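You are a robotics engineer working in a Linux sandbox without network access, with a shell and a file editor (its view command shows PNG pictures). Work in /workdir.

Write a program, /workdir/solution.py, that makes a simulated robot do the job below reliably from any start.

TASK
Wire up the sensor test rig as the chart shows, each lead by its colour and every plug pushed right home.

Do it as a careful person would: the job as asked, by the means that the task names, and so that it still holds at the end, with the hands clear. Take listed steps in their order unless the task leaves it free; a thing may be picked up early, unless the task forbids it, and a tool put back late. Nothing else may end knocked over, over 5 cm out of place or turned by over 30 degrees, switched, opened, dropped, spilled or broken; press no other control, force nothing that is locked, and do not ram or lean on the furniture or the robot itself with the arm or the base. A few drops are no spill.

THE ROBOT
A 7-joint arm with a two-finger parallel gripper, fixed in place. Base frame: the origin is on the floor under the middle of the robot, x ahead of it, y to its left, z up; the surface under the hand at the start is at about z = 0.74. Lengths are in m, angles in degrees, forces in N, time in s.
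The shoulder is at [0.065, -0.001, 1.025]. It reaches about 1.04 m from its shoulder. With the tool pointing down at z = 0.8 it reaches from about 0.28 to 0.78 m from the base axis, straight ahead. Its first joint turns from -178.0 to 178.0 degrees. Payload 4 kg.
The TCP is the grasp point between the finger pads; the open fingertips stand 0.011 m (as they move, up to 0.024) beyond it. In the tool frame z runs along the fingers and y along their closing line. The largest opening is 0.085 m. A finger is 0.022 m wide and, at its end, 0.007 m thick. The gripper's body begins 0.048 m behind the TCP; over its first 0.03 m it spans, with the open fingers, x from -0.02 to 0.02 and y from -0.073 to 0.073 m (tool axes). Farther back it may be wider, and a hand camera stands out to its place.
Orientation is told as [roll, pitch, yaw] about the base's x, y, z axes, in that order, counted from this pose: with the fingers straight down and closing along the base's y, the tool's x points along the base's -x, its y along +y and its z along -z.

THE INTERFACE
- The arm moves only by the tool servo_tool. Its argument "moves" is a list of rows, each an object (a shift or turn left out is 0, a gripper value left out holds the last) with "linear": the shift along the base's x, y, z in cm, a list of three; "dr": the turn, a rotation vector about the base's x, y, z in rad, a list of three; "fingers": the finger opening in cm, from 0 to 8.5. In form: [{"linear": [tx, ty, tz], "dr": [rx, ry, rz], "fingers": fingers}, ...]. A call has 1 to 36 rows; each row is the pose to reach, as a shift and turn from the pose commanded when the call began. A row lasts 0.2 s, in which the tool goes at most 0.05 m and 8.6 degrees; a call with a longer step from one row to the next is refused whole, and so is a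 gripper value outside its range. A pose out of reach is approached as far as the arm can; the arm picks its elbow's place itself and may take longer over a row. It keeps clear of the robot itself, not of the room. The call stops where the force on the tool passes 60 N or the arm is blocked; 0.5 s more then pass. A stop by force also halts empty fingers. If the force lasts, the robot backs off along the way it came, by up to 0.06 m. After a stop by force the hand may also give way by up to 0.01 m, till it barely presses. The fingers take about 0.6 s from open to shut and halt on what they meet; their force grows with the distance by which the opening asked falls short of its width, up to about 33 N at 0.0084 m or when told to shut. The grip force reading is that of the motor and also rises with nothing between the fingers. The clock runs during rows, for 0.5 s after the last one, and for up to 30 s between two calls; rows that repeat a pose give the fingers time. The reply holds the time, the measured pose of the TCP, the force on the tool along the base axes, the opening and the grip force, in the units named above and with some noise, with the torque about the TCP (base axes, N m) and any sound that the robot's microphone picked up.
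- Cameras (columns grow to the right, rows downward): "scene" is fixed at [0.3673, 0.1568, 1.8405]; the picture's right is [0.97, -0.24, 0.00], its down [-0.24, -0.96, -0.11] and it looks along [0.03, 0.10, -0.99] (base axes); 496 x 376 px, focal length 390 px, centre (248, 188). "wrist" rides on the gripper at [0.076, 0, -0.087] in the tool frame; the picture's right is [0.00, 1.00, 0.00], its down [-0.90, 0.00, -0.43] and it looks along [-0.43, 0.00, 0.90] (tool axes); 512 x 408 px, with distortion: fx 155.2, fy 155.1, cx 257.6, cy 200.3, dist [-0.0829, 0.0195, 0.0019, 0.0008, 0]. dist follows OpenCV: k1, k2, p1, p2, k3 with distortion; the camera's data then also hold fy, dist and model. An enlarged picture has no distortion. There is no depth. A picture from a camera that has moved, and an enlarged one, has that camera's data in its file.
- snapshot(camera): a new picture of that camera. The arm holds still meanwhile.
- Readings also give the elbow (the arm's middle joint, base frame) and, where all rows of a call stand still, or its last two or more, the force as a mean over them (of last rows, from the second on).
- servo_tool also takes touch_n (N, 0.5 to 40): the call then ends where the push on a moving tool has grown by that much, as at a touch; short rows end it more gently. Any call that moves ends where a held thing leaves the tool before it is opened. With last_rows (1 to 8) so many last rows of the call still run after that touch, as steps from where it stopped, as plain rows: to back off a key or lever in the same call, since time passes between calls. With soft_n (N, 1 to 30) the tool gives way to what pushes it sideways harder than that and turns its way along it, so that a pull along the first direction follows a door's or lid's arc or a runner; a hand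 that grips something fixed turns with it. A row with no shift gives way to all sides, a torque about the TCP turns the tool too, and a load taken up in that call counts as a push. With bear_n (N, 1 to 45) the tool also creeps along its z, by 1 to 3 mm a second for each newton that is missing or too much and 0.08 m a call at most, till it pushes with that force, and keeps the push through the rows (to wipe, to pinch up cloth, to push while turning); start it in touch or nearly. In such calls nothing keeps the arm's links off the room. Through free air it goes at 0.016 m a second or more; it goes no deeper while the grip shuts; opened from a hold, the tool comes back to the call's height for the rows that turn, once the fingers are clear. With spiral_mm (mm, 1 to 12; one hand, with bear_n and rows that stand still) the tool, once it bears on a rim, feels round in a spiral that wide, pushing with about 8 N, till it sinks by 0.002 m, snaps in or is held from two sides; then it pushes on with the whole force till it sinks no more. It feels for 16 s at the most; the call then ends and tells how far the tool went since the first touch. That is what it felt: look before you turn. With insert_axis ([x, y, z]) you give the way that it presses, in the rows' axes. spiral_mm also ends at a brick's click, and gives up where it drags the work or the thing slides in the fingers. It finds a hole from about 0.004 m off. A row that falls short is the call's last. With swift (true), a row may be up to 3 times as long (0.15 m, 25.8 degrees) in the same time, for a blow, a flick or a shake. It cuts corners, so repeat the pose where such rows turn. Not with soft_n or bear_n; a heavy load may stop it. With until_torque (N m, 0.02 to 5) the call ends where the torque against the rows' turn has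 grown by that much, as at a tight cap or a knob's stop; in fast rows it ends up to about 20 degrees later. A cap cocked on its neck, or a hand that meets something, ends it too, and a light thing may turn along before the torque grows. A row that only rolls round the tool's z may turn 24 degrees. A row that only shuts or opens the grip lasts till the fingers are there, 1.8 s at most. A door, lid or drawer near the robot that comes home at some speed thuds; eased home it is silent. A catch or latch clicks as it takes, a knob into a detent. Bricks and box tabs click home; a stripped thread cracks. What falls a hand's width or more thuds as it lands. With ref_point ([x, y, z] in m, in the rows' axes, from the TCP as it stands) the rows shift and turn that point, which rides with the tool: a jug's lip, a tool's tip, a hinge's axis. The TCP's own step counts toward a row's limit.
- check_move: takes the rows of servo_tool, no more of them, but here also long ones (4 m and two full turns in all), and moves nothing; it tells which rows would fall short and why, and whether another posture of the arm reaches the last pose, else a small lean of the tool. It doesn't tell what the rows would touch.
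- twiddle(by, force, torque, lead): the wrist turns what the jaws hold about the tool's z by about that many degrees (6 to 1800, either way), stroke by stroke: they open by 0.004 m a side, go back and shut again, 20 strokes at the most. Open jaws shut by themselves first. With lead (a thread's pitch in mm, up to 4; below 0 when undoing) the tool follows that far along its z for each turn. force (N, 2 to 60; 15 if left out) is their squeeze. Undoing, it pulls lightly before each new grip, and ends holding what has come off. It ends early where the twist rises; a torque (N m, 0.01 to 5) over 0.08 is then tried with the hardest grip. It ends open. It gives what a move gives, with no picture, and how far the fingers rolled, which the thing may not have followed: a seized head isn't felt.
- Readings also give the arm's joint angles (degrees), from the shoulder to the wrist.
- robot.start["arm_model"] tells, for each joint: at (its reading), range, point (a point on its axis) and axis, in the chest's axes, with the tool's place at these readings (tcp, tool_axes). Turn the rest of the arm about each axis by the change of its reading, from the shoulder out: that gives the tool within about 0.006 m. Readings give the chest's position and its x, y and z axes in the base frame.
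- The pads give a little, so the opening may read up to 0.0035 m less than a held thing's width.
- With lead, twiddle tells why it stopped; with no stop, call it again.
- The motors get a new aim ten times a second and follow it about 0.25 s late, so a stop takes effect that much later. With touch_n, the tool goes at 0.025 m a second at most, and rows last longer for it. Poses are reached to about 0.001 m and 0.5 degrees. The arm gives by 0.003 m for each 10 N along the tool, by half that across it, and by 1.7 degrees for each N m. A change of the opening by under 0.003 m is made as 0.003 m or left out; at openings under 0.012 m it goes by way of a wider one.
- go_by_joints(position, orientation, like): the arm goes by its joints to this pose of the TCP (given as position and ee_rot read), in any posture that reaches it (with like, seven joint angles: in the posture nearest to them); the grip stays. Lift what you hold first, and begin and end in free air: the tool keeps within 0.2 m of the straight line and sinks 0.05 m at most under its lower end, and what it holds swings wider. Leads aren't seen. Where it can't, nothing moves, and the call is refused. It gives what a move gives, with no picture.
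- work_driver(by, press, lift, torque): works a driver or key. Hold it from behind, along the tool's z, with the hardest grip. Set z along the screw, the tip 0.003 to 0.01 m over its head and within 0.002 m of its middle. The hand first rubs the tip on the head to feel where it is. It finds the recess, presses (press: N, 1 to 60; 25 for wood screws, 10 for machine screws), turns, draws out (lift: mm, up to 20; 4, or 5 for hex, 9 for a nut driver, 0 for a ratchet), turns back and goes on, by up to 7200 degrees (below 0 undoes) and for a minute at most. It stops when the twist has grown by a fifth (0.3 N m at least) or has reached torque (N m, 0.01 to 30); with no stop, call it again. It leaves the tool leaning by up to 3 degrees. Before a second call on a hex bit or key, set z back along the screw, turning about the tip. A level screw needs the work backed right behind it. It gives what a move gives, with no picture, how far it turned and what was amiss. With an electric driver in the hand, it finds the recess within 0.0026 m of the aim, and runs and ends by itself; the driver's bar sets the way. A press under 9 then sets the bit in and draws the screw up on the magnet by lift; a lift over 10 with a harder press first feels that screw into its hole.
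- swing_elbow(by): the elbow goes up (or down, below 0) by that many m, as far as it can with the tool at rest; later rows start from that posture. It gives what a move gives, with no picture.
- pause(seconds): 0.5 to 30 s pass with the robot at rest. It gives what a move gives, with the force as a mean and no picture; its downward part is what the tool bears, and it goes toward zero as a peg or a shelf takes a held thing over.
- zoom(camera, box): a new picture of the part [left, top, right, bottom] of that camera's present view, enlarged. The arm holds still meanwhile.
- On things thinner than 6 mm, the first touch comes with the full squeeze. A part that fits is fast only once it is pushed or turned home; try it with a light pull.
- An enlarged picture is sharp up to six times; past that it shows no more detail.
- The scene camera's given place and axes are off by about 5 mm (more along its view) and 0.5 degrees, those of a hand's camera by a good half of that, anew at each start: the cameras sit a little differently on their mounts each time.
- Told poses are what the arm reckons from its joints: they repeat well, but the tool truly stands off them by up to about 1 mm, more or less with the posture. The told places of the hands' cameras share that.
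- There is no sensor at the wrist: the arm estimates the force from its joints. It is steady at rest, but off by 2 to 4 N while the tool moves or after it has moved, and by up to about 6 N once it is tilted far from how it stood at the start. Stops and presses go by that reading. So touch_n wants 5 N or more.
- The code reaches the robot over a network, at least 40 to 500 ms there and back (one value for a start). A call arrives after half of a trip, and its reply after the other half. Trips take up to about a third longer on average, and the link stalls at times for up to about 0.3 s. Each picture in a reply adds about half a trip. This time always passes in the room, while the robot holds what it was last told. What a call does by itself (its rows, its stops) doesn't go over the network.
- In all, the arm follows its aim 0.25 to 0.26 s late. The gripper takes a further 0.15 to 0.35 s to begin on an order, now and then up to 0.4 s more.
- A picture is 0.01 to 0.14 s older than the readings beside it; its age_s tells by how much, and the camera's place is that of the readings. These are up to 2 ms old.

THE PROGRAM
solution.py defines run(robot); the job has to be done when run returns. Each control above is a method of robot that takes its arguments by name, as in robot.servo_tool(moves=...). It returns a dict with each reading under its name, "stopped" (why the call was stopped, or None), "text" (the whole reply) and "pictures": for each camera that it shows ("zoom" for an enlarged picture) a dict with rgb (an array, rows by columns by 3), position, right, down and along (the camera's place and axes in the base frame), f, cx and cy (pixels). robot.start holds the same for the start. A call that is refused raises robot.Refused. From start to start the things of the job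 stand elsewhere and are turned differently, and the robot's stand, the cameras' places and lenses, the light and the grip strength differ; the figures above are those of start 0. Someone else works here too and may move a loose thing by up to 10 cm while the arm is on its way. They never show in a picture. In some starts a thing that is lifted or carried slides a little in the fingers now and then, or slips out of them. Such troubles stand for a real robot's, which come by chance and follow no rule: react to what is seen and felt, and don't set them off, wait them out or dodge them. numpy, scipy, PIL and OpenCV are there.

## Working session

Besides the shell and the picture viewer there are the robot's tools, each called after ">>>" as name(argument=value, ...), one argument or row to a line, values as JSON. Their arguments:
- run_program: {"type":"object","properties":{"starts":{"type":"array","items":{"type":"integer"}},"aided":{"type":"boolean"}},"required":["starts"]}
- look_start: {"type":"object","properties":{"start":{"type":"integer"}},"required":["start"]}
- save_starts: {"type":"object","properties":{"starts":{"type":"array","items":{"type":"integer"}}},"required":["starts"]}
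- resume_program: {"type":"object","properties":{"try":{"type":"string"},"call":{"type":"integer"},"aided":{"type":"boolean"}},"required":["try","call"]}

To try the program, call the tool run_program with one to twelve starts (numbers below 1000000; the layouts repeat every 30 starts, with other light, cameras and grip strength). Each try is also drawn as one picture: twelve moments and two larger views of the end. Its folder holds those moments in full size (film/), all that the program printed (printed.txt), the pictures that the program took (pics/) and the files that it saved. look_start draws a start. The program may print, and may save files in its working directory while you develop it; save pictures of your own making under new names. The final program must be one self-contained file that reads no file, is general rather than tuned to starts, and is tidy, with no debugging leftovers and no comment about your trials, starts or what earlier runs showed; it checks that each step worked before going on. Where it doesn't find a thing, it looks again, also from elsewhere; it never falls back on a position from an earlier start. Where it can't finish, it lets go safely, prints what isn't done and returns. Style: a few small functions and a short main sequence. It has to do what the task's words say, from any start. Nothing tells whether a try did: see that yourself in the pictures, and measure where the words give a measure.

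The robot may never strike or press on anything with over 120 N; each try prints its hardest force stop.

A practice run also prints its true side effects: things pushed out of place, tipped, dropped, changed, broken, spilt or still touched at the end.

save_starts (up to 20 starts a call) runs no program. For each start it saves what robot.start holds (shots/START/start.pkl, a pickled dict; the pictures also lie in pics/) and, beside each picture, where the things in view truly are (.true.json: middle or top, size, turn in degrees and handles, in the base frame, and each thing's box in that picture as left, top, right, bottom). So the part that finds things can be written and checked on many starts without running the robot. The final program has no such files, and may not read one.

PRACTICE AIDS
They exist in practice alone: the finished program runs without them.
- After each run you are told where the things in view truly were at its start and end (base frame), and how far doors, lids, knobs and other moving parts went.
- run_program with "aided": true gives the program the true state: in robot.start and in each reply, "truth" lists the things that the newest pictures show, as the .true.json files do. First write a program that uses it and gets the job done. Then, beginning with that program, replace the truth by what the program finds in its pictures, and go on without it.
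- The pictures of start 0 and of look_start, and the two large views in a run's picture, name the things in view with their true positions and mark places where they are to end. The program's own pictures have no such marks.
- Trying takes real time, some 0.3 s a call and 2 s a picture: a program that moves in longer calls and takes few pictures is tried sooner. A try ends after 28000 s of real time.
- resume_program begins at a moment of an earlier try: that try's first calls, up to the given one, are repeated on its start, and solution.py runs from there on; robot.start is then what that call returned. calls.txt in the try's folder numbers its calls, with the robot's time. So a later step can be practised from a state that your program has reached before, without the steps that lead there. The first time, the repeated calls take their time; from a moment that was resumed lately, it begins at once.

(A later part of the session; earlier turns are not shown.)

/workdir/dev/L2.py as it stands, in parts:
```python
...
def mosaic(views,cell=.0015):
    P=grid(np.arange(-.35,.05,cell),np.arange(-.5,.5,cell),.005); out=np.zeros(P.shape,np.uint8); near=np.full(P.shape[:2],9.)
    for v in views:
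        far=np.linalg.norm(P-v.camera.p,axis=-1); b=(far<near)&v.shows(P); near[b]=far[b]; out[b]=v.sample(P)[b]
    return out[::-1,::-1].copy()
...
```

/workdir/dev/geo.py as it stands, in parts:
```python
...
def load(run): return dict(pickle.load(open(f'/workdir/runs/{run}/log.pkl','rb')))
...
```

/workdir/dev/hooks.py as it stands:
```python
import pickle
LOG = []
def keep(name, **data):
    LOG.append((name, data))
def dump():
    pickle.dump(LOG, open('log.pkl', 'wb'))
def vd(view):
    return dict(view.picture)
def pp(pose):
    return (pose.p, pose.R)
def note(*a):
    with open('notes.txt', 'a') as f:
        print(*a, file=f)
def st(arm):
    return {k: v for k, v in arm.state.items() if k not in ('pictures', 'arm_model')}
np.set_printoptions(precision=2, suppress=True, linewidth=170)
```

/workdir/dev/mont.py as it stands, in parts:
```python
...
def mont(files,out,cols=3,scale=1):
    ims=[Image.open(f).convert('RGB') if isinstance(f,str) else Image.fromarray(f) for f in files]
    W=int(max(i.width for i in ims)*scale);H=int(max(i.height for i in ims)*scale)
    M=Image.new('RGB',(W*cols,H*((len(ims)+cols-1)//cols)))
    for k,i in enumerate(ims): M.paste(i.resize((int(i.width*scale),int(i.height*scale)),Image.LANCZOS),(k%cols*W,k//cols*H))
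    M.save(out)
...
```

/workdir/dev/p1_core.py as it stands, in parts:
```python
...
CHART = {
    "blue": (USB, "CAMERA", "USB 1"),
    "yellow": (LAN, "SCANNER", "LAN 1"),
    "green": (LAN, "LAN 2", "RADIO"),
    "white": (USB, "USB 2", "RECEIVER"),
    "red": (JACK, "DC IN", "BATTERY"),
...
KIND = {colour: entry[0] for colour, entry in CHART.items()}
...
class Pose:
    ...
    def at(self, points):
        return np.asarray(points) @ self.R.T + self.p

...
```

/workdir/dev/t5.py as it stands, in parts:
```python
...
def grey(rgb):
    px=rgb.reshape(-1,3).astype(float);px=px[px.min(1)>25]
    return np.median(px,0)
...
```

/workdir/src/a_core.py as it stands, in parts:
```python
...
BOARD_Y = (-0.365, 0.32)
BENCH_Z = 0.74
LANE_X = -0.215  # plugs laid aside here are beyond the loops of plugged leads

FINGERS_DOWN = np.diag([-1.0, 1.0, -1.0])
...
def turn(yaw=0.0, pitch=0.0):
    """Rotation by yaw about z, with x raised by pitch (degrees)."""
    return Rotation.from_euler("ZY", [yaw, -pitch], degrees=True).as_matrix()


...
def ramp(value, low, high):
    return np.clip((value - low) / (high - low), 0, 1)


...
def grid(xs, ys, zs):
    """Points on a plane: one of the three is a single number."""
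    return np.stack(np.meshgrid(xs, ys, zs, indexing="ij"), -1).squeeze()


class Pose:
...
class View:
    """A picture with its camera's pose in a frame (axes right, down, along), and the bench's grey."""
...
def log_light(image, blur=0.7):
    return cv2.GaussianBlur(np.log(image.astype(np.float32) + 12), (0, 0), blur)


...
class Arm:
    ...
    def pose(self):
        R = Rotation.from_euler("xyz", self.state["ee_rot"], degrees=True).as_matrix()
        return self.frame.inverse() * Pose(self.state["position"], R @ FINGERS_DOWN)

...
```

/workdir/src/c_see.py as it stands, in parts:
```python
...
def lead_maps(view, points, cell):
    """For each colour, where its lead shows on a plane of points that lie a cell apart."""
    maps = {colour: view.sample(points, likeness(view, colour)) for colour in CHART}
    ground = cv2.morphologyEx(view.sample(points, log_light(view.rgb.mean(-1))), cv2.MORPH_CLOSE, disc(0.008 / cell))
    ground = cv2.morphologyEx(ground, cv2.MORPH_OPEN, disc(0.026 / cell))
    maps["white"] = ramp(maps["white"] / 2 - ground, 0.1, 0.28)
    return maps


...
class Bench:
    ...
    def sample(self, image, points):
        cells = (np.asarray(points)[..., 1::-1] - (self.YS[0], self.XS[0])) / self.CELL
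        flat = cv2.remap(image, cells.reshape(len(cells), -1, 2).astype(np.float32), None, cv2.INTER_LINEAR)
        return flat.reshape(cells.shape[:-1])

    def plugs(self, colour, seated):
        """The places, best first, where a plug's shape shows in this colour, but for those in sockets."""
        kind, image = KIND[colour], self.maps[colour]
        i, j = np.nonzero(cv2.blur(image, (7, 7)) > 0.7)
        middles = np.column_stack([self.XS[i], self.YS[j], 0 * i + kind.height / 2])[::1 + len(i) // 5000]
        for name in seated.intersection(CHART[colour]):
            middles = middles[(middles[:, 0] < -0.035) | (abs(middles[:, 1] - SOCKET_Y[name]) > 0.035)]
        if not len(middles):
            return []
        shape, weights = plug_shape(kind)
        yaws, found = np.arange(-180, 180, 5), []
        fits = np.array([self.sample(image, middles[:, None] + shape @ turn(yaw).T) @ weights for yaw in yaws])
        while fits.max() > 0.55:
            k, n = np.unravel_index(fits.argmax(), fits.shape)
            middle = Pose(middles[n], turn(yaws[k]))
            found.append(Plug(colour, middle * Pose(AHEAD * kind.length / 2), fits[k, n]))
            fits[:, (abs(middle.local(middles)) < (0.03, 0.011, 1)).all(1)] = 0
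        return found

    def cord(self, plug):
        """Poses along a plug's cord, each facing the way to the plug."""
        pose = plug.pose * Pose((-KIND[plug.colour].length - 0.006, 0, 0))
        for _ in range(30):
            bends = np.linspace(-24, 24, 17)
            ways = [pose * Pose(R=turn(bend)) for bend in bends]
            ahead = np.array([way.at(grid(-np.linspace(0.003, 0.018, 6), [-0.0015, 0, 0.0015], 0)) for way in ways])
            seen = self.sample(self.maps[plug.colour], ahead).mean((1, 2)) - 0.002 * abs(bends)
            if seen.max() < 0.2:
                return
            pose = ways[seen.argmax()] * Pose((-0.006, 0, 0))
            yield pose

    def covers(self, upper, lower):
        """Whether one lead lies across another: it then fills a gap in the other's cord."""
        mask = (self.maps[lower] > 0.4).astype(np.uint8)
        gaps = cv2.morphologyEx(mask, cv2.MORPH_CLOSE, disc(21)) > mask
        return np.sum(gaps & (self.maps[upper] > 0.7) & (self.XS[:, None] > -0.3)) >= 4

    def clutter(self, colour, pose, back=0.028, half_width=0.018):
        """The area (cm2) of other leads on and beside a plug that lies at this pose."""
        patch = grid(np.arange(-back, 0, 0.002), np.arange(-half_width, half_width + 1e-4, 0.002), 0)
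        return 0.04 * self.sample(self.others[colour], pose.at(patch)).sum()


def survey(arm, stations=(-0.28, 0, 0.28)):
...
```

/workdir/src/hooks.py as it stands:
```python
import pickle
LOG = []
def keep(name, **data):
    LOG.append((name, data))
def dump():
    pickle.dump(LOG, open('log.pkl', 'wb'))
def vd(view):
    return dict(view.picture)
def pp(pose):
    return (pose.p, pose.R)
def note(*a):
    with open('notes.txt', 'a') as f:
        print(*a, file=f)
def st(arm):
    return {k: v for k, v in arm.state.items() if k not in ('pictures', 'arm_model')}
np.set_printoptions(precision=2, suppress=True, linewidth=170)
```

```bash
cd /workdir; cat dev/exp1.py; cat dev/L2.py; cat dev/t13.py; cat dev/mont.py
```

```text
def survey(arm, rig):
    views = []
    for y in sorted((-0.28, 0, 0.28), key=lambda y: y * np.sign(rig.local(arm.pose.p)[1] + 1e-9), reverse=True):
        travel(arm, rig, within_reach(arm, rig * hand_pose((-0.065, y, 0.215), pitch=-4)), fingers=0.085)
        views.append(arm.look(rig.at(grid([-0.32, 0.07], [y - 0.2, y + 0.2], 0))))
    keep('survey', pics=[vd(v) for v in views])
    return Bench(rig, arm.grey, views)


def grip_on(kind, pitch=15):
    tip = hand_pose((-0.014, 0, 0.0008 + PAD * abs(np.sin(np.radians(pitch))) - kind.height / 2), pitch=pitch)
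    return tip * Pose((0, 0, -TIP))


def clutter(bench, plug):
    kind = KIND[plug.colour]
    ys = kind.width / 2 + np.linspace(0.003, 0.011, 9)
    zone = (bench.rig.inverse() * plug.pose).at(grid(np.linspace(-0.027, -0.003, 13), np.r_[ys, -ys], 0))
    return bench.sample(bench.any, zone).mean()


def choose(bench, open_sockets):
    rig, options = bench.rig, []
    loose = {}
    for colour, (_, *sockets) in CHART.items():
        free = [name for name in sockets if name in open_sockets]
        loose[colour] = bench.plugs(colour)[:len(free)]
    note('loose', [(c[0], round(p.fit, 2), list(np.round(rig.local(p.pose.p)[:2], 3).tolist()), round(wrap(p.pose.yaw - rig.yaw)), round(float(clutter(bench, p)), 2)) for c in loose for p in loose[c]])
    for colour, plugs in loose.items():
        for plug in plugs:
            for name in CHART[colour][1:]:
                if name not in open_sockets: continue
                cost = 20 * clutter(bench, plug)
                here = rig.local(plug.pose.p)
                if len(plugs) == 2:
                    other = [p for p in plugs if p is not plug][0]
                    cost += 0.5 + 10 * max(0, np.linalg.norm(other.pose.p - socket_pose(rig, name).p) - 0.2)
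                    crossed = (rig.local(other.pose.p)[1] < here[1]) != (name == CHART[colour][1])
                    cost += CROSS * crossed
                for c in loose:
                    for p in loose[c]:
                        q = rig.local(p.pose.p)
                        if p is not plug and abs(q[1] - SOCKET_Y[name]) < 0.05: cost += ramp(q[0], -0.09, -0.03) * 2
                options.append((cost, plug, name))
    return sorted(options, key=lambda o: o[0])


def pick(arm, rig, plug, name):
    kind = KIND[plug.colour]
    grip = grip_on(kind)
    travel(arm, rig, plug.pose * grip + 0.04 * UP, then=[plug.pose * grip, socket_pose(rig, name) * grip], fingers=kind.width + 0.006)
    view = arm.look(plug.pose.at(grid([-0.05, 0.02], [-0.03, 0.03], 0)))
    plug = fit_plug(view, arm.grey, plug.colour, plug.pose, (0.007, 0.006, 1e-6, 14, 1e-3))
    keep('hover', pic=vd(view), pose=pp(plug.pose), fit=plug.fit, colour=plug.colour)
    note(' hover', round(plug.fit, 2))
    if plug.fit < 0.5: raise Trouble('plug not where it was')
    goal = plug.pose * grip
    stop = arm.move(goal + 0.025 * UP, goal + 0.009 * UP, step=0.02)
    stop = stop or arm.move(goal, step=0.002, touch_n=8)
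    note(' down', stop, 1000 * (arm.pose.p - goal.p), arm.force)
    arm.grip(0)
    note(' grip', arm.width, arm.state['grip_force'], arm.force)
    keep('gripped', state=st(arm))
    if abs(arm.width - kind.width) > 0.002: raise Trouble('bad width')
    return arm.pose.inverse() * plug.pose


def connect(arm, rig, plug, name):
    kind, socket = KIND[plug.colour], socket_pose(rig, name)
    held = pick(arm, rig, plug, name)
    start = rig.inverse() * arm.pose * held
    x = min(start.p[0], -0.075)
    path = [start + (0, 0, 0.015), Pose((x, start.p[1], 0.06), start.R), Pose((-0.075, SOCKET_Y[name], 0.06)), Pose((-0.012 - kind.nose, SOCKET_Y[name], SOCKET_Z))]
    stop = arm.move(*[rig * p * held.inverse() for p in path], step=0.025)
    note(' carried', stop, arm.width, arm.force)
    view = arm.look((arm.pose * held).at(grid([-0.04, 0.03], [-0.015, 0.015], 0)))
    guess = arm.hand_in(view) * held
    seen = fit_plug(view, arm.grey, plug.colour, guess, (0.005, 0.0015, 0.005, 2, 15), doubt=np.array([0.002, 0.002, 0.002, 3, 5]))
    hole = find_socket(view, socket, kind, 0.003)
    d = guess.inverse() * seen.pose
    note(' inhand', round(seen.fit, 2), 1000 * d.p, round(d.yaw, 1), round(np.degrees(np.arcsin(d.R[2, 0])), 1), 'hole', None if hole is None else 1000 * socket.local(hole))
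    keep('inhand', pic=vd(view), guess=pp(guess), seen=pp(seen.pose), colour=plug.colour, socket=name, state=st(arm))
    held = grip_on(kind).inverse() if False else held
    if hole is not None: socket = Pose(hole, socket.R)
    arm.move(socket * Pose((-kind.nose - 0.002, 0, 0)) * held.inverse(), step=0.005)
    stop = arm.shift(rig.R[:, 0] * (kind.nose + 0.022), step=0.001, touch_n=22)
    note(' push', repr(stop), arm.state.get('heard'), 1000 * socket.local((arm.pose * held).p), arm.force @ rig.R)
    if 'snap' not in str(arm.state.get('heard')):
        stop = arm.rows([{}] * 3, bear_n=26, spiral_mm=3, insert_axis=list(rig.R[:, 0]))
        note(' SPIRAL', repr(stop), arm.state.get('heard'), 1000 * socket.local((arm.pose * held).p), arm.force @ rig.R)
    keep('pushed', state=st(arm), socket=name)
    for k in range(3):
        f = arm.force @ rig.R[:, 0]
        if f > -4: break
        arm.shift(rig.R[:, 0] * f * 0.0005)
    depth = socket.local((arm.pose * held).p)
    note(' relaxed', 1000 * depth, arm.force @ rig.R)
    if depth[0] < -0.004:
        arm.shift(-rig.R[:, 0] * 0.08, step=0.01)
        arm.move(rig * Pose((-0.12, SOCKET_Y[name], kind.height / 2 + 0.001)) * held.inverse())
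        arm.grip(kind.width + 0.008)
        raise Trouble('not in')
    arm.grip(kind.width + 0.008)
    arm.move(arm.pose + (0.035 * UP - 0.005 * rig.R[:, 0]), step=0.02)
    view = arm.look(socket.at(grid([-0.045, 0.01], [-0.02, 0.02], 0)))
    seen = fit_plug(view, arm.grey, plug.colour, socket, (0.008, 0.002, 1e-6, 4, 1e-3))
    note(' seated', round(seen.fit, 2), 1000 * socket.local(seen.pose.p))
    keep('seated', pic=vd(view), socket=name, pose=pp(socket), colour=plug.colour)


def run(robot):
    global MODE, CROSS
    CROSS = 0.5
    arm = Arm(robot)
    try:
        rig = find_rig(arm, robot.start['pictures']['scene'])
        open_sockets, bad = set(SOCKET_Y), []
        for _ in range(13):
            if not open_sockets: break
            options = [o for o in choose(survey(arm, rig), open_sockets) if not any(np.linalg.norm(o[1].pose.p - b) < 0.01 for b in bad)]
            if not options: break
            cost, plug, name = options[0]
            note(plug.colour, name, round(cost, 2), rig.local(plug.pose.p) * 1000, 't', arm.state['time_s'])
            try:
                connect(arm, rig, plug, name)
                open_sockets.discard(name)
            except Trouble as e:
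                note(' TROUBLE', e); bad.append(plug.pose.p)
                arm.grip(max(0.024, arm.width + 0.006))
        survey(arm, rig)
        print('left', open_sockets)
    finally:
        dump()
import pickle,numpy as np,cv2,sys,glob,time
sys.path.insert(0,'/workdir/dev')
from mont import mont
for _f in sorted(glob.glob('/workdir/src/[a-z]_*.py')): exec(compile(open(_f).read(),_f,'exec'))
exec(open('/workdir/src/hooks.py').read())
def note(*a): pass
def log(s,run): return pickle.load(open(f'/workdir/runs/{run}_start{s}/log.pkl','rb'))
def get(L,n): return [d for k,d in L if k==n]
def ctx(L):
    r=get(L,'rig')[0]; return Pose(r['p'],r['R']),Pose(r['me']),r['grey']
def mosaic(views,cell=.0015):
    P=grid(np.arange(-.35,.05,cell),np.arange(-.5,.5,cell),.005); out=np.zeros(P.shape,np.uint8); near=np.full(P.shape[:2],9.)
    for v in views:
        far=np.linalg.norm(P-v.camera.p,axis=-1); b=(far<near)&v.shows(P); near[b]=far[b]; out[b]=v.sample(P)[b]
    return out[::-1,::-1].copy()
COL=dict(blue=(0,80,255),yellow=(255,220,0),green=(0,200,0),white=(255,255,255),red=(255,0,0))
def mapim(B): return np.clip(sum(B.maps[c][...,None]*COL[c] for c in COL),0,255).astype(np.uint8)[:420,130:-130][::-1,::-1].copy()
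exec(open('/workdir/dev/L2.py').read())
D=pickle.load(open('/workdir/dev/plans.pkl','rb')); ims=[]
for s,d in D.items():
    B=Bench([View(p,Pose(d['p'],d['R']),Pose(d['me']),d['grey']) for p in d['pics']])
    P={c:B.plugs(c,set()) for c in CHART}
    print(s,' '.join(f"{c[0]}{p.fit:.2f}/{B.clutter(c,p.pose):.1f}" for c in P for p in P[c]),[a[0]+'>'+b[0] for a in CHART for b in CHART if a!=b and B.covers(a,b)])
    im=mapim(B)
    for c in P:
        for p in P[c]:
            for q in B.cord(p): cv2.circle(im,(int(round((B.YS[-131]-q.p[1])*1000)),int(round((B.XS[419]-q.p[0])*1000))),1,(255,0,255),-1)
    cv2.putText(im,str(s),(5,30),0,1,(255,255,255),2); ims.append(im)
mont(ims,'/tmp/a.png',2,.85)
import sys
from PIL import Image
def mont(files,out,cols=3,scale=1):
    ims=[Image.open(f).convert('RGB') if isinstance(f,str) else Image.fromarray(f) for f in files]
    W=int(max(i.width for i in ims)*scale);H=int(max(i.height for i in ims)*scale)
    M=Image.new('RGB',(W*cols,H*((len(ims)+cols-1)//cols)))
    for k,i in enumerate(ims): M.paste(i.resize((int(i.width*scale),int(i.height*scale)),Image.LANCZOS),(k%cols*W,k//cols*H))
    M.save(out)
if __name__=='__main__': mont(sys.argv[4:],sys.argv[1],int(sys.argv[2]),float(sys.argv[3]))
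```

View /workdir/start0/pics/000_scene.png

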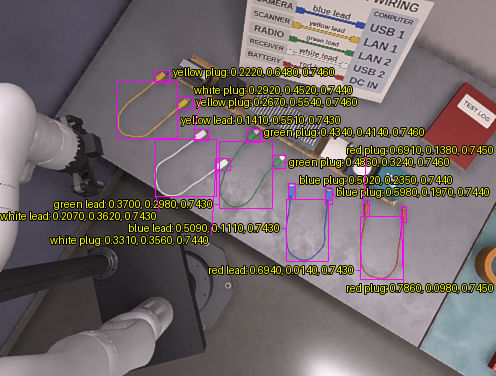

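```bash
cd /workdir; cat dev/sv.py; ls runs/010_start0 runs/010_start0/film; cat runs/010_start0/printed.txt | head -50; cat > dev/t14.py <<'E'
exec(open('/workdir/dev/L2.py').read())
D=pickle.load(open('/workdir/dev/plans.pkl','rb')); ims=[]
for s,d in D.items():
    V=[View(p,Pose(d['p'],d['R']),Pose(d['me']),d['grey']) for p in d['pics']]
    im=mosaic(V,.00125); cv2.putText(im,str(s),(5,30),0,1,(255,255,255),2); ims.append(im)
mont(ims,'/tmp/a.png',2,1)
E
python dev/t14.py
```

```text
exec(open('/workdir/dev/L.py').read())
def mosaic(pics,rig,me,cell=.0015):
    P=rig.at(grid(np.arange(-.32,.05,cell),np.arange(-.5,.5,cell),.007)); out=np.zeros(P.shape,np.uint8); near=np.full(P.shape[:2],9.)
    for p in pics:
        v=View(p,me); far=np.linalg.norm(P-v.camera.p,axis=-1); b=(far<near)&v.shows(P); near[b]=far[b]; out[b]=v.sample(P)[b]
    return out[::-1,::-1]
def ctx(L):
    r=get(L,'rig')[0]; return Pose(r['p'],r['R']),Pose(r['me']),r['grey']
if __name__=='__main__':
    ims=[]
    for arg in sys.argv[2:]:
        s,_,ks=arg.partition(':')
        L=log(s,sys.argv[1]); rig,me,grey=ctx(L); S=get(L,'survey')
        for k in (eval('['+ks+']') if ks else range(len(S))):
            im=mosaic(S[k]['pics'],rig,me).copy(); cv2.putText(im,f'{s}:{k%len(S)}',(4,240),0,.6,(255,255,255),2); ims.append(im)
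    mont(ims,'/tmp/a.png',3 if len(ims)>4 else 2,.9)
runs/010_start0:
calls.txt
film
film.png
log.pkl
notes.txt
pics
printed.txt
solution.py

runs/010_start0/film:
00_0s.png
01_43s.png
02_95s.png
03_118s.png
04_153s.png
05_236s.png
06_282s.png
07_374s.png
08_443s.png
09_524s.png
10_652s.png
11_748s.png
left {'CAMERA'}
```

View /tmp/a.png

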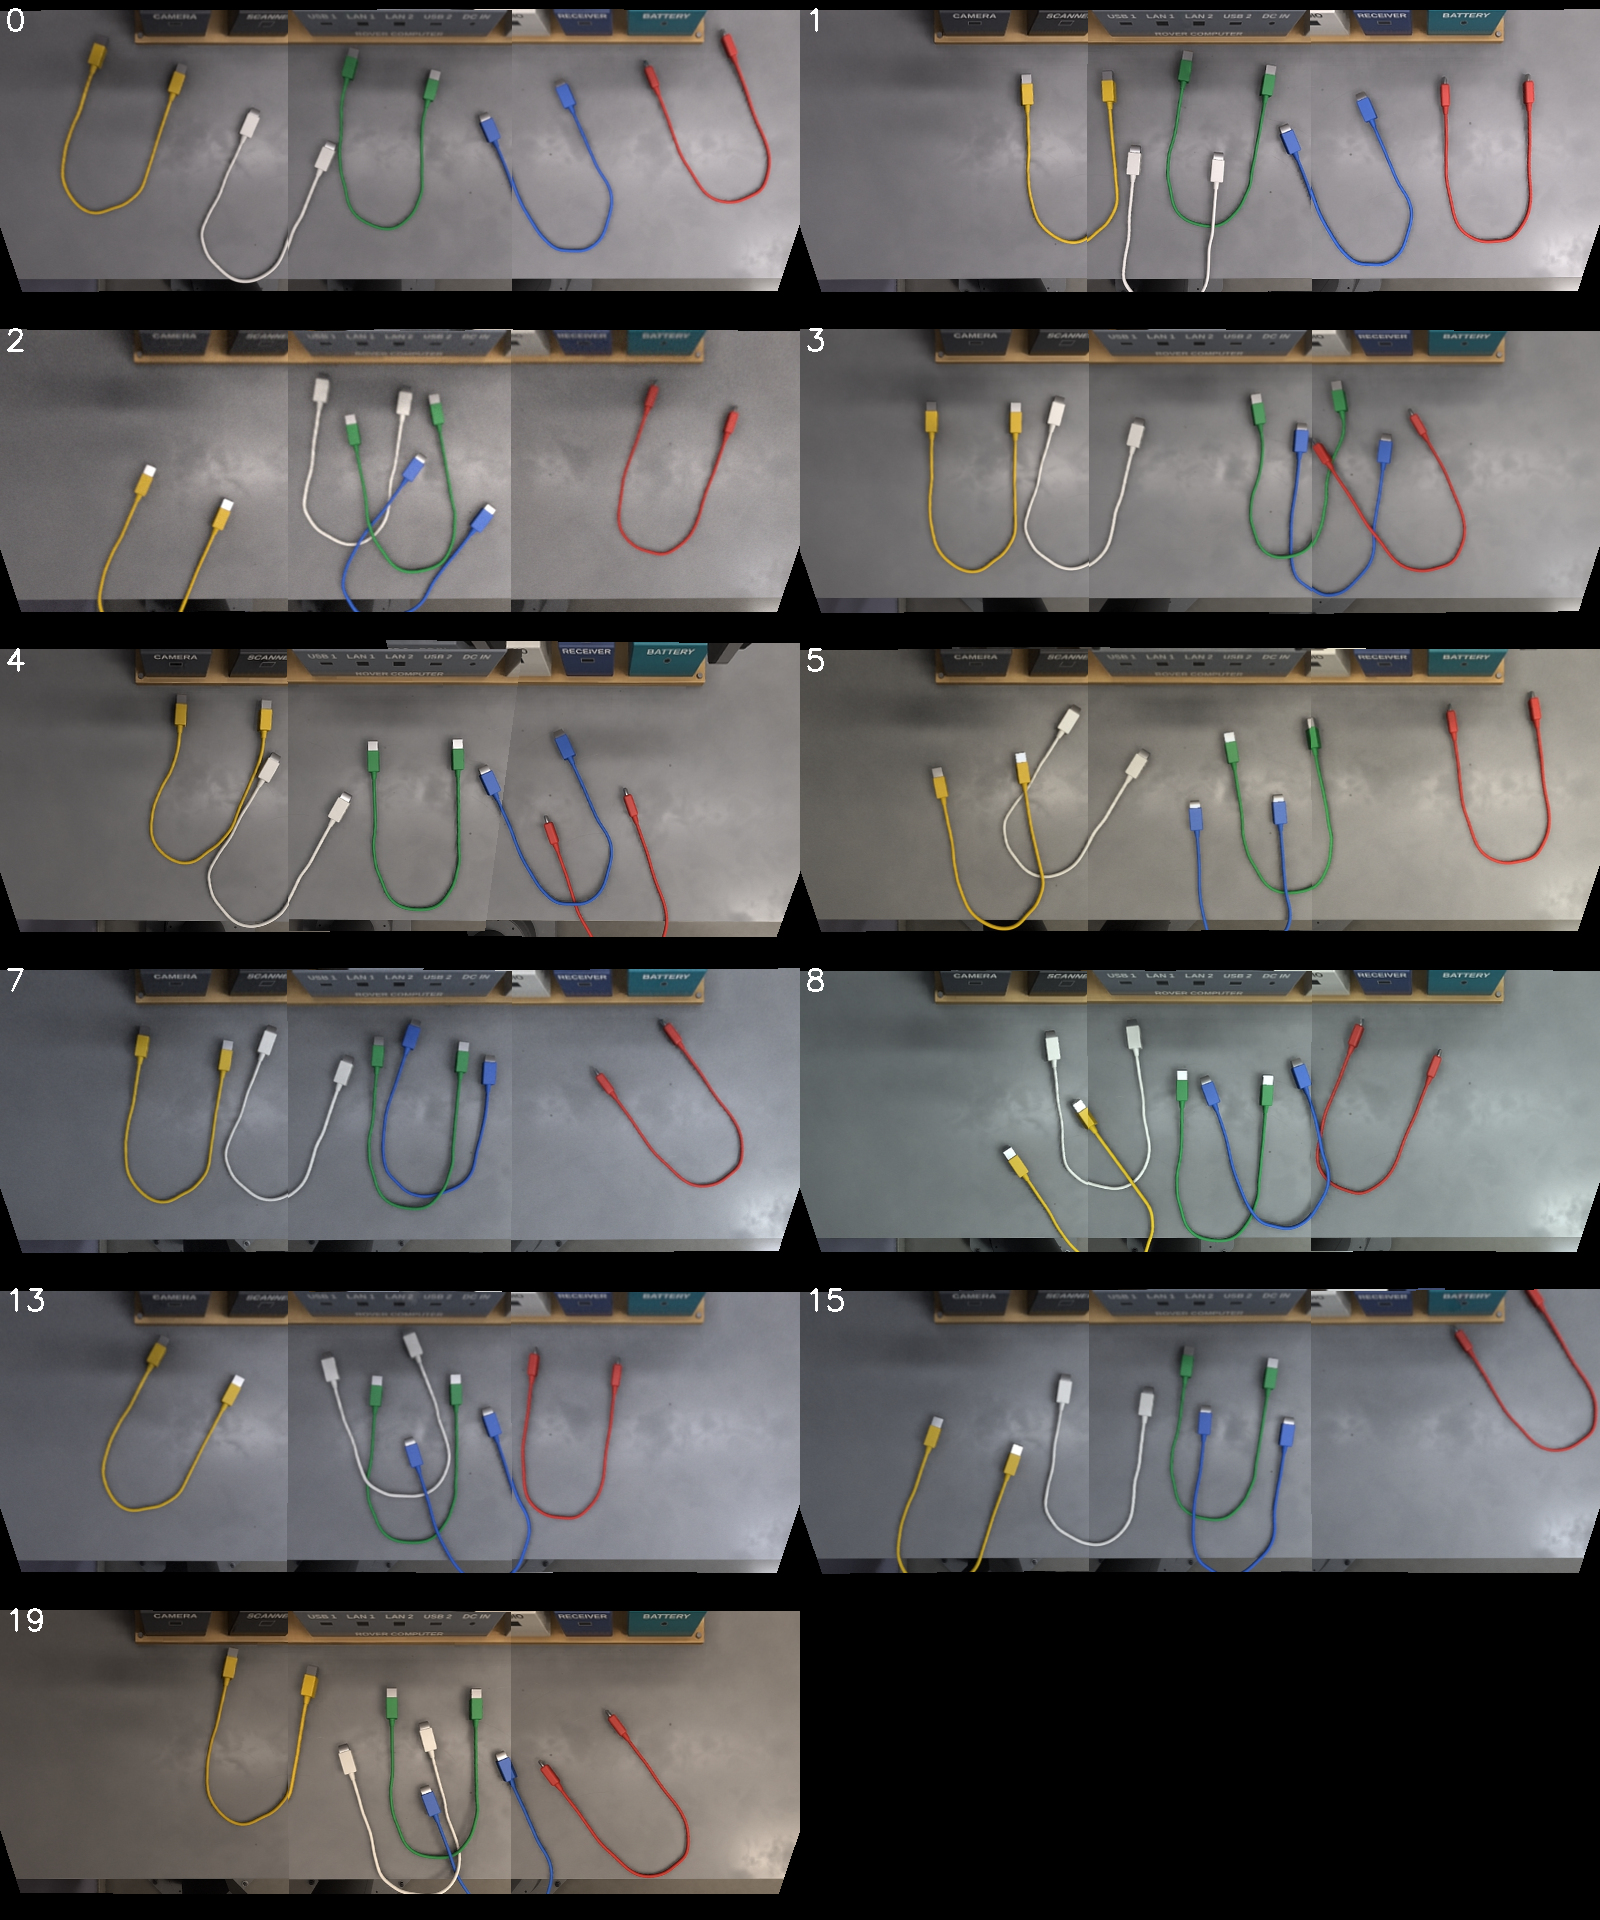

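```bash
cd /workdir; python - <<'E'
s=open('src/c_see.py').read()
a=s.index('    ground = cv2.morphologyEx(view.sample'); b=s.index('    return maps')
s=s[:a]+'''    ground = cv2.medianBlur((40 * maps["white"] / 2).astype(np.uint8), int(0.045 / cell) | 1) / 40
    maps["white"] = ramp(maps["white"] / 2 - ground, 0.14, 0.3).astype(np.float32)
'''+s[b:]
a=s.index('    def cord(self'); b=s.index('def survey')
s=s[:a]+'''    def cord(self, plug):
        """Poses along a plug's cord up to its middle, each facing the way to the plug."""
        poses = [plug.pose * Pose((-KIND[plug.colour].length - 0.004, 0, 0))]
        bends, strip = np.linspace(-24, 24, 17), grid(-np.linspace(0.003, 0.018, 6), [-0.0015, 0, 0.0015], 0)
        while len(poses) < 36:
            ways = [poses[-1] * Pose(R=turn(bend)) for bend in bends]
            seen = self.sample(self.maps[plug.colour], [way.at(strip) for way in ways]).mean((1, 2)) - 0.002 * abs(bends)
            poses.append(ways[seen.argmax()] * Pose((-0.006, 0, 0)))
            if seen.max() < 0.2:
                break
        return poses

    def lying_on(self, plugs):
        """The colours that show where the cord of these plugs should: leads that lie across it."""
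        points = np.array([pose.at(grid(np.arange(0, 0.006, 0.001), 0, 0)) for plug in plugs for pose in self.cord(plug)])
        hidden = (self.sample(self.maps[plugs[0].colour], points) < 0.4) & (points[..., 0] > -0.3)
        return {colour for colour, image in self.maps.items() if np.sum(hidden & (self.sample(image, points) > 0.6)) >= 2}

    def clutter(self, colour, pose, back=0.028, half_width=0.018):
        """The area (cm2) of other leads on and beside a plug that lies at this pose."""
        patch = grid(np.arange(-back, 0, 0.002), np.arange(-half_width, half_width + 1e-4, 0.002), 0)
        return 0.04 * self.sample(self.others[colour], pose.at(patch)).sum()


'''+s[b:]
open('src/c_see.py','w').write(s)
s=open('dev/t13.py').read()
s=s.replace("[a[0]+'>'+b[0] for a in CHART for b in CHART if a!=b and B.covers(a,b)]","[a[0]+'>'+b[0] for b in CHART for a in B.lying_on(P[b][:2])]")
open('dev/t13.py','w').write(s)
E
python dev/t13.py
```

```text
0 b0.94/0.0 b0.88/0.0 y0.93/0.0 y0.93/0.0 g0.96/0.0 g0.92/0.0 w0.95/0.4 w0.77/0.0 r0.98/0.0 r0.95/0.0 []
1 b0.97/0.0 b0.92/0.0 y0.97/0.0 y0.90/0.0 g0.98/0.0 g0.98/0.0 w0.94/0.0 w0.91/0.0 w0.56/1.3 r0.98/0.0 r0.94/0.0 ['w>g']
2 b0.92/0.0 b0.76/0.3 y0.93/0.0 y0.88/0.0 y0.59/2.2 g0.91/0.0 g0.88/0.0 w0.98/0.0 w0.96/0.0 r0.95/0.0 r0.93/0.0 ['g>b']
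3 b0.94/0.5 b0.94/0.0 y0.95/0.0 y0.91/0.0 g0.97/0.0 g0.93/0.0 w0.94/0.0 w0.94/0.0 r0.97/2.5 r0.94/0.0 ['g>b', 'r>b']
4 b0.98/0.0 b0.94/0.0 y0.97/0.0 y0.95/0.0 g0.97/0.0 g0.97/0.0 w0.94/0.0 w0.88/1.3 w0.64/1.4 r0.99/0.0 r0.97/0.0 ['b>r']
5 b0.90/0.0 b0.87/0.0 y0.94/0.0 y0.85/0.3 y0.62/1.9 y0.58/1.1 g0.96/0.0 g0.88/0.0 w0.98/0.0 w0.90/0.0 r0.96/0.0 r0.95/0.0 ['b>g', 'y>w']
7 b0.96/0.3 b0.94/0.0 y0.96/0.0 y0.94/0.0 g0.96/0.9 g0.96/1.1 w0.99/0.0 w0.97/0.0 r0.97/0.0 r0.95/0.0 ['g>b']
8 b0.98/0.0 b0.94/0.3 y0.91/0.0 y0.90/0.0 g0.94/0.7 g0.90/0.0 w0.96/0.0 w0.90/0.0 w0.57/1.3 r0.98/0.0 r0.95/0.0 ['b>g', 'y>w']
13 b0.90/0.0 b0.81/0.0 y0.93/0.0 y0.86/0.0 g0.92/0.0 g0.88/0.0 w0.98/0.0 w0.96/0.0 w0.68/0.6 r0.97/0.0 r0.92/0.0 ['b>g', 'w>g', 'b>w']
15 b0.89/0.4 b0.85/0.1 y0.93/0.0 y0.90/0.0 y0.59/1.8 g0.95/0.0 g0.93/0.0 w0.95/0.0 w0.82/0.0 r0.95/0.2 r0.92/0.0 ['b>g']
19 b0.95/0.7 b0.94/0.0 y0.96/0.0 y0.94/0.0 g0.97/0.0 g0.95/0.0 w0.94/0.0 w0.94/0.0 r0.97/0.0 r0.94/0.0 ['w>b', 'b>g', 'g>w']
```

View /tmp/a.png

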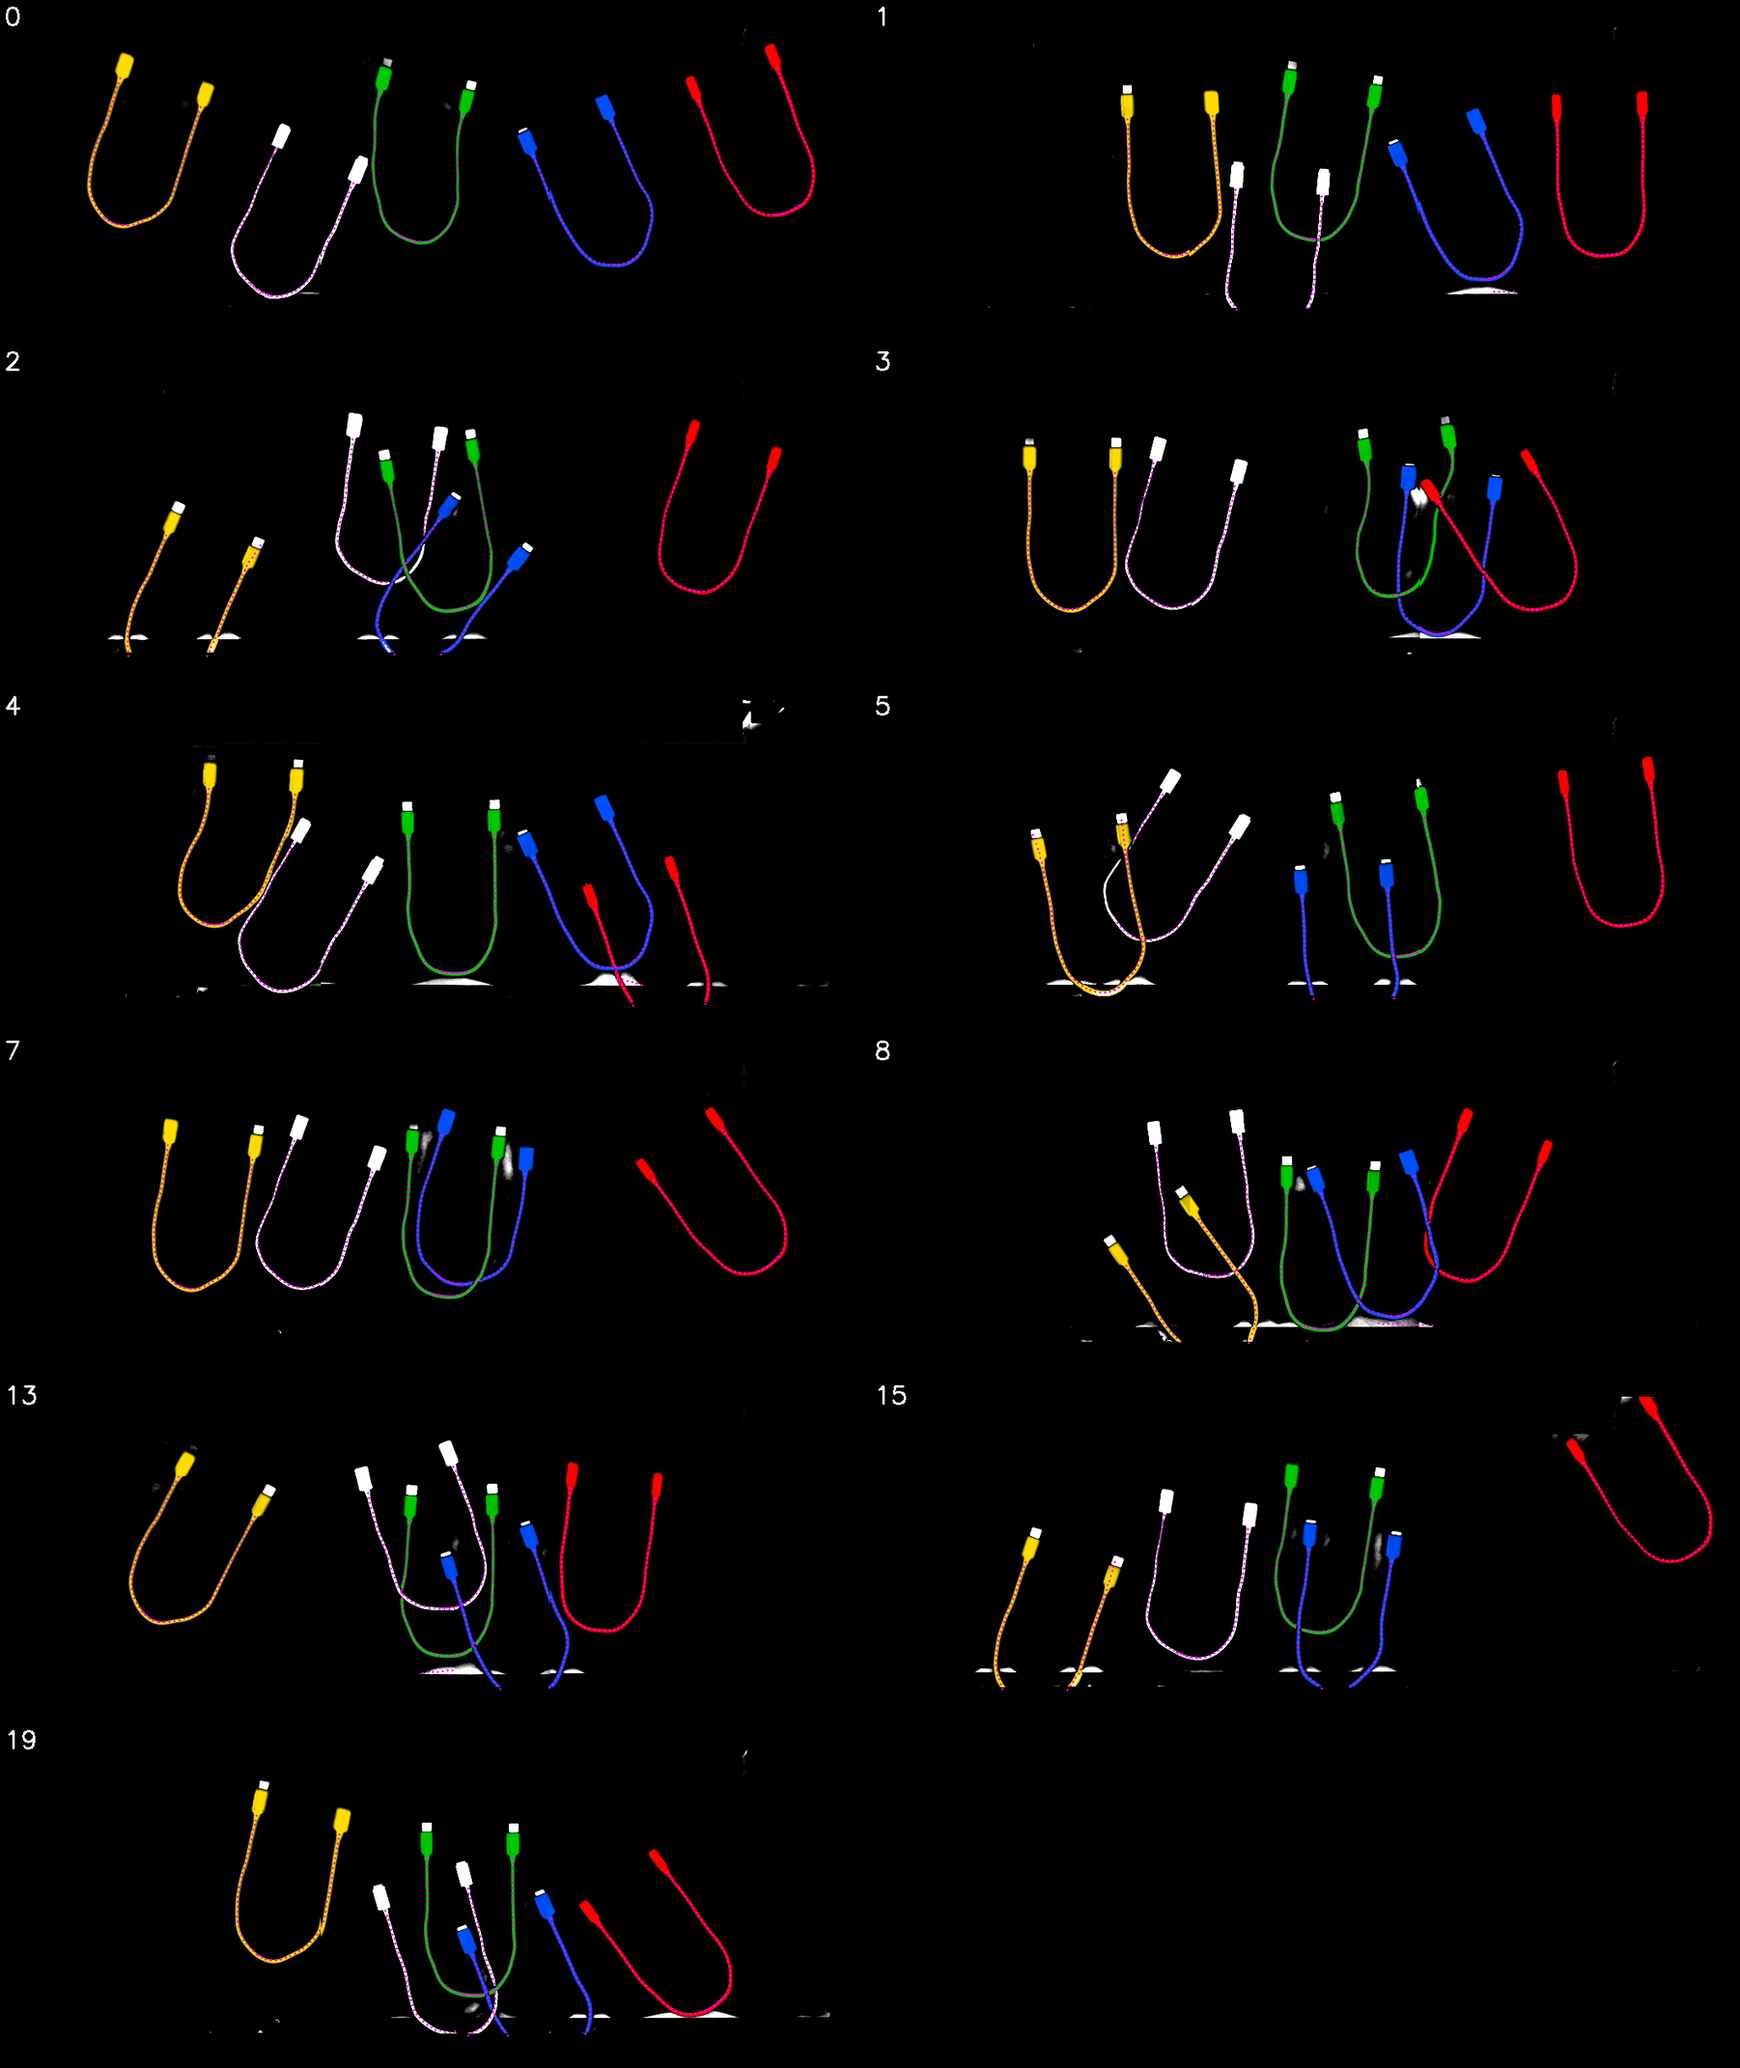

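```bash
cd /workdir; python - <<'E'
s=open('src/c_see.py').read()
a=s.index('    ground = cv2.medianBlur'); b=s.index('    return maps')
s=s[:a]+'''    brightest = view.sample(points, log_light((view.rgb * view.grey.mean() / view.grey).max(-1)))
    ground = cv2.medianBlur((40 * brightest).astype(np.uint8), int(0.045 / cell) | 1) / np.float32(40)
    maps["white"] = ramp(maps["white"] / 2 - ground, 0.08, 0.24) * (points[..., 0] > EDGE_X)
'''+s[b:]
s=s.replace('''        while len(poses) < 36:''','''        image = np.maximum(self.maps[plug.colour], 0.3 * self.others[plug.colour])
        while len(poses) < 36:''')
s=s.replace("seen = self.sample(self.maps[plug.colour], [way","seen = self.sample(image, [way").replace("seen.max() < 0.2:","seen.max() < 0.15:")
s=s.replace("(points[..., 0] > -0.3)","(points[..., 0] > EDGE_X)").replace("while fits.max() > 0.55","while fits.max() > 0.6")
open('src/c_see.py','w').write(s)
s=open('src/a_core.py').read()
s=s.replace("BENCH_Z = 0.74\n","BENCH_Z = 0.74\nEDGE_X = -0.29  # just short of the bench's front edge\n")
open('src/a_core.py','w').write(s)
s=open('dev/t13.py').read()
s=s.replace("mont(ims,'/tmp/a.png',2,.85)","mont(ims,'/tmp/a.png',3,.5)").replace("for p in P[c]:\n            for q","for p in P[c][:2]:\n            for q")
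open('dev/t13.py','w').write(s)
E
python dev/t13.py
```

```text
0 b0.94/0.0 b0.88/0.0 y0.93/0.0 y0.93/0.0 g0.96/0.0 g0.92/0.0 w0.95/0.4 w0.86/0.0 r0.98/0.0 r0.95/0.0 []
1 b0.97/0.0 b0.92/0.0 y0.97/0.0 y0.90/0.0 g0.98/0.0 g0.98/0.0 w0.95/0.0 w0.88/0.0 r0.98/0.0 r0.94/0.0 ['w>g']
2 b0.92/0.0 b0.76/0.1 y0.93/0.0 y0.88/0.0 g0.91/0.0 g0.88/0.0 w0.99/0.0 w0.98/0.0 r0.95/0.0 r0.93/0.0 ['g>b', 'b>w', 'g>w']
3 b0.94/0.2 b0.94/0.0 y0.95/0.0 y0.91/0.0 g0.97/0.0 g0.93/0.0 w0.98/0.0 w0.97/0.0 r0.97/0.5 r0.94/0.0 ['r>b', 'g>b', 'r>g']
4 b0.98/0.0 b0.94/0.0 y0.97/0.0 y0.95/0.0 g0.97/0.0 g0.97/0.0 w0.94/0.0 w0.91/1.3 r0.99/0.0 r0.97/0.0 ['b>r']
5 b0.90/0.0 b0.87/0.0 y0.94/0.0 y0.85/0.2 y0.62/0.0 g0.96/0.0 g0.88/0.0 w0.98/0.0 w0.92/0.0 r0.96/0.0 r0.95/0.0 ['b>g', 'y>w']
7 b0.96/0.0 b0.94/0.0 y0.96/0.0 y0.94/0.0 g0.96/0.0 g0.96/0.0 w0.99/0.0 w0.98/0.0 r0.97/0.0 r0.95/0.0 ['g>b']
8 b0.98/0.0 b0.94/0.0 y0.91/0.0 y0.90/0.0 g0.94/0.0 g0.90/0.0 w0.97/0.0 w0.93/0.0 r0.98/0.0 r0.95/0.0 ['b>g', 'y>w', 'b>r']
13 b0.90/0.0 b0.81/0.0 y0.93/0.0 y0.86/0.0 g0.92/0.0 g0.88/0.0 w0.99/0.0 w0.98/0.0 r0.97/0.0 r0.92/0.0 ['w>g', 'b>g', 'b>w']
15 b0.89/0.0 b0.85/0.0 y0.93/0.0 y0.90/0.0 g0.95/0.0 g0.93/0.0 w0.97/0.0 w0.89/0.0 r0.95/0.0 r0.92/0.0 ['b>g']
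19 b0.95/0.7 b0.94/0.0 y0.96/0.0 y0.94/0.0 g0.97/0.0 g0.95/0.0 w0.95/0.0 w0.95/0.0 r0.97/0.0 r0.94/0.0 ['b>g', 'g>w']
```

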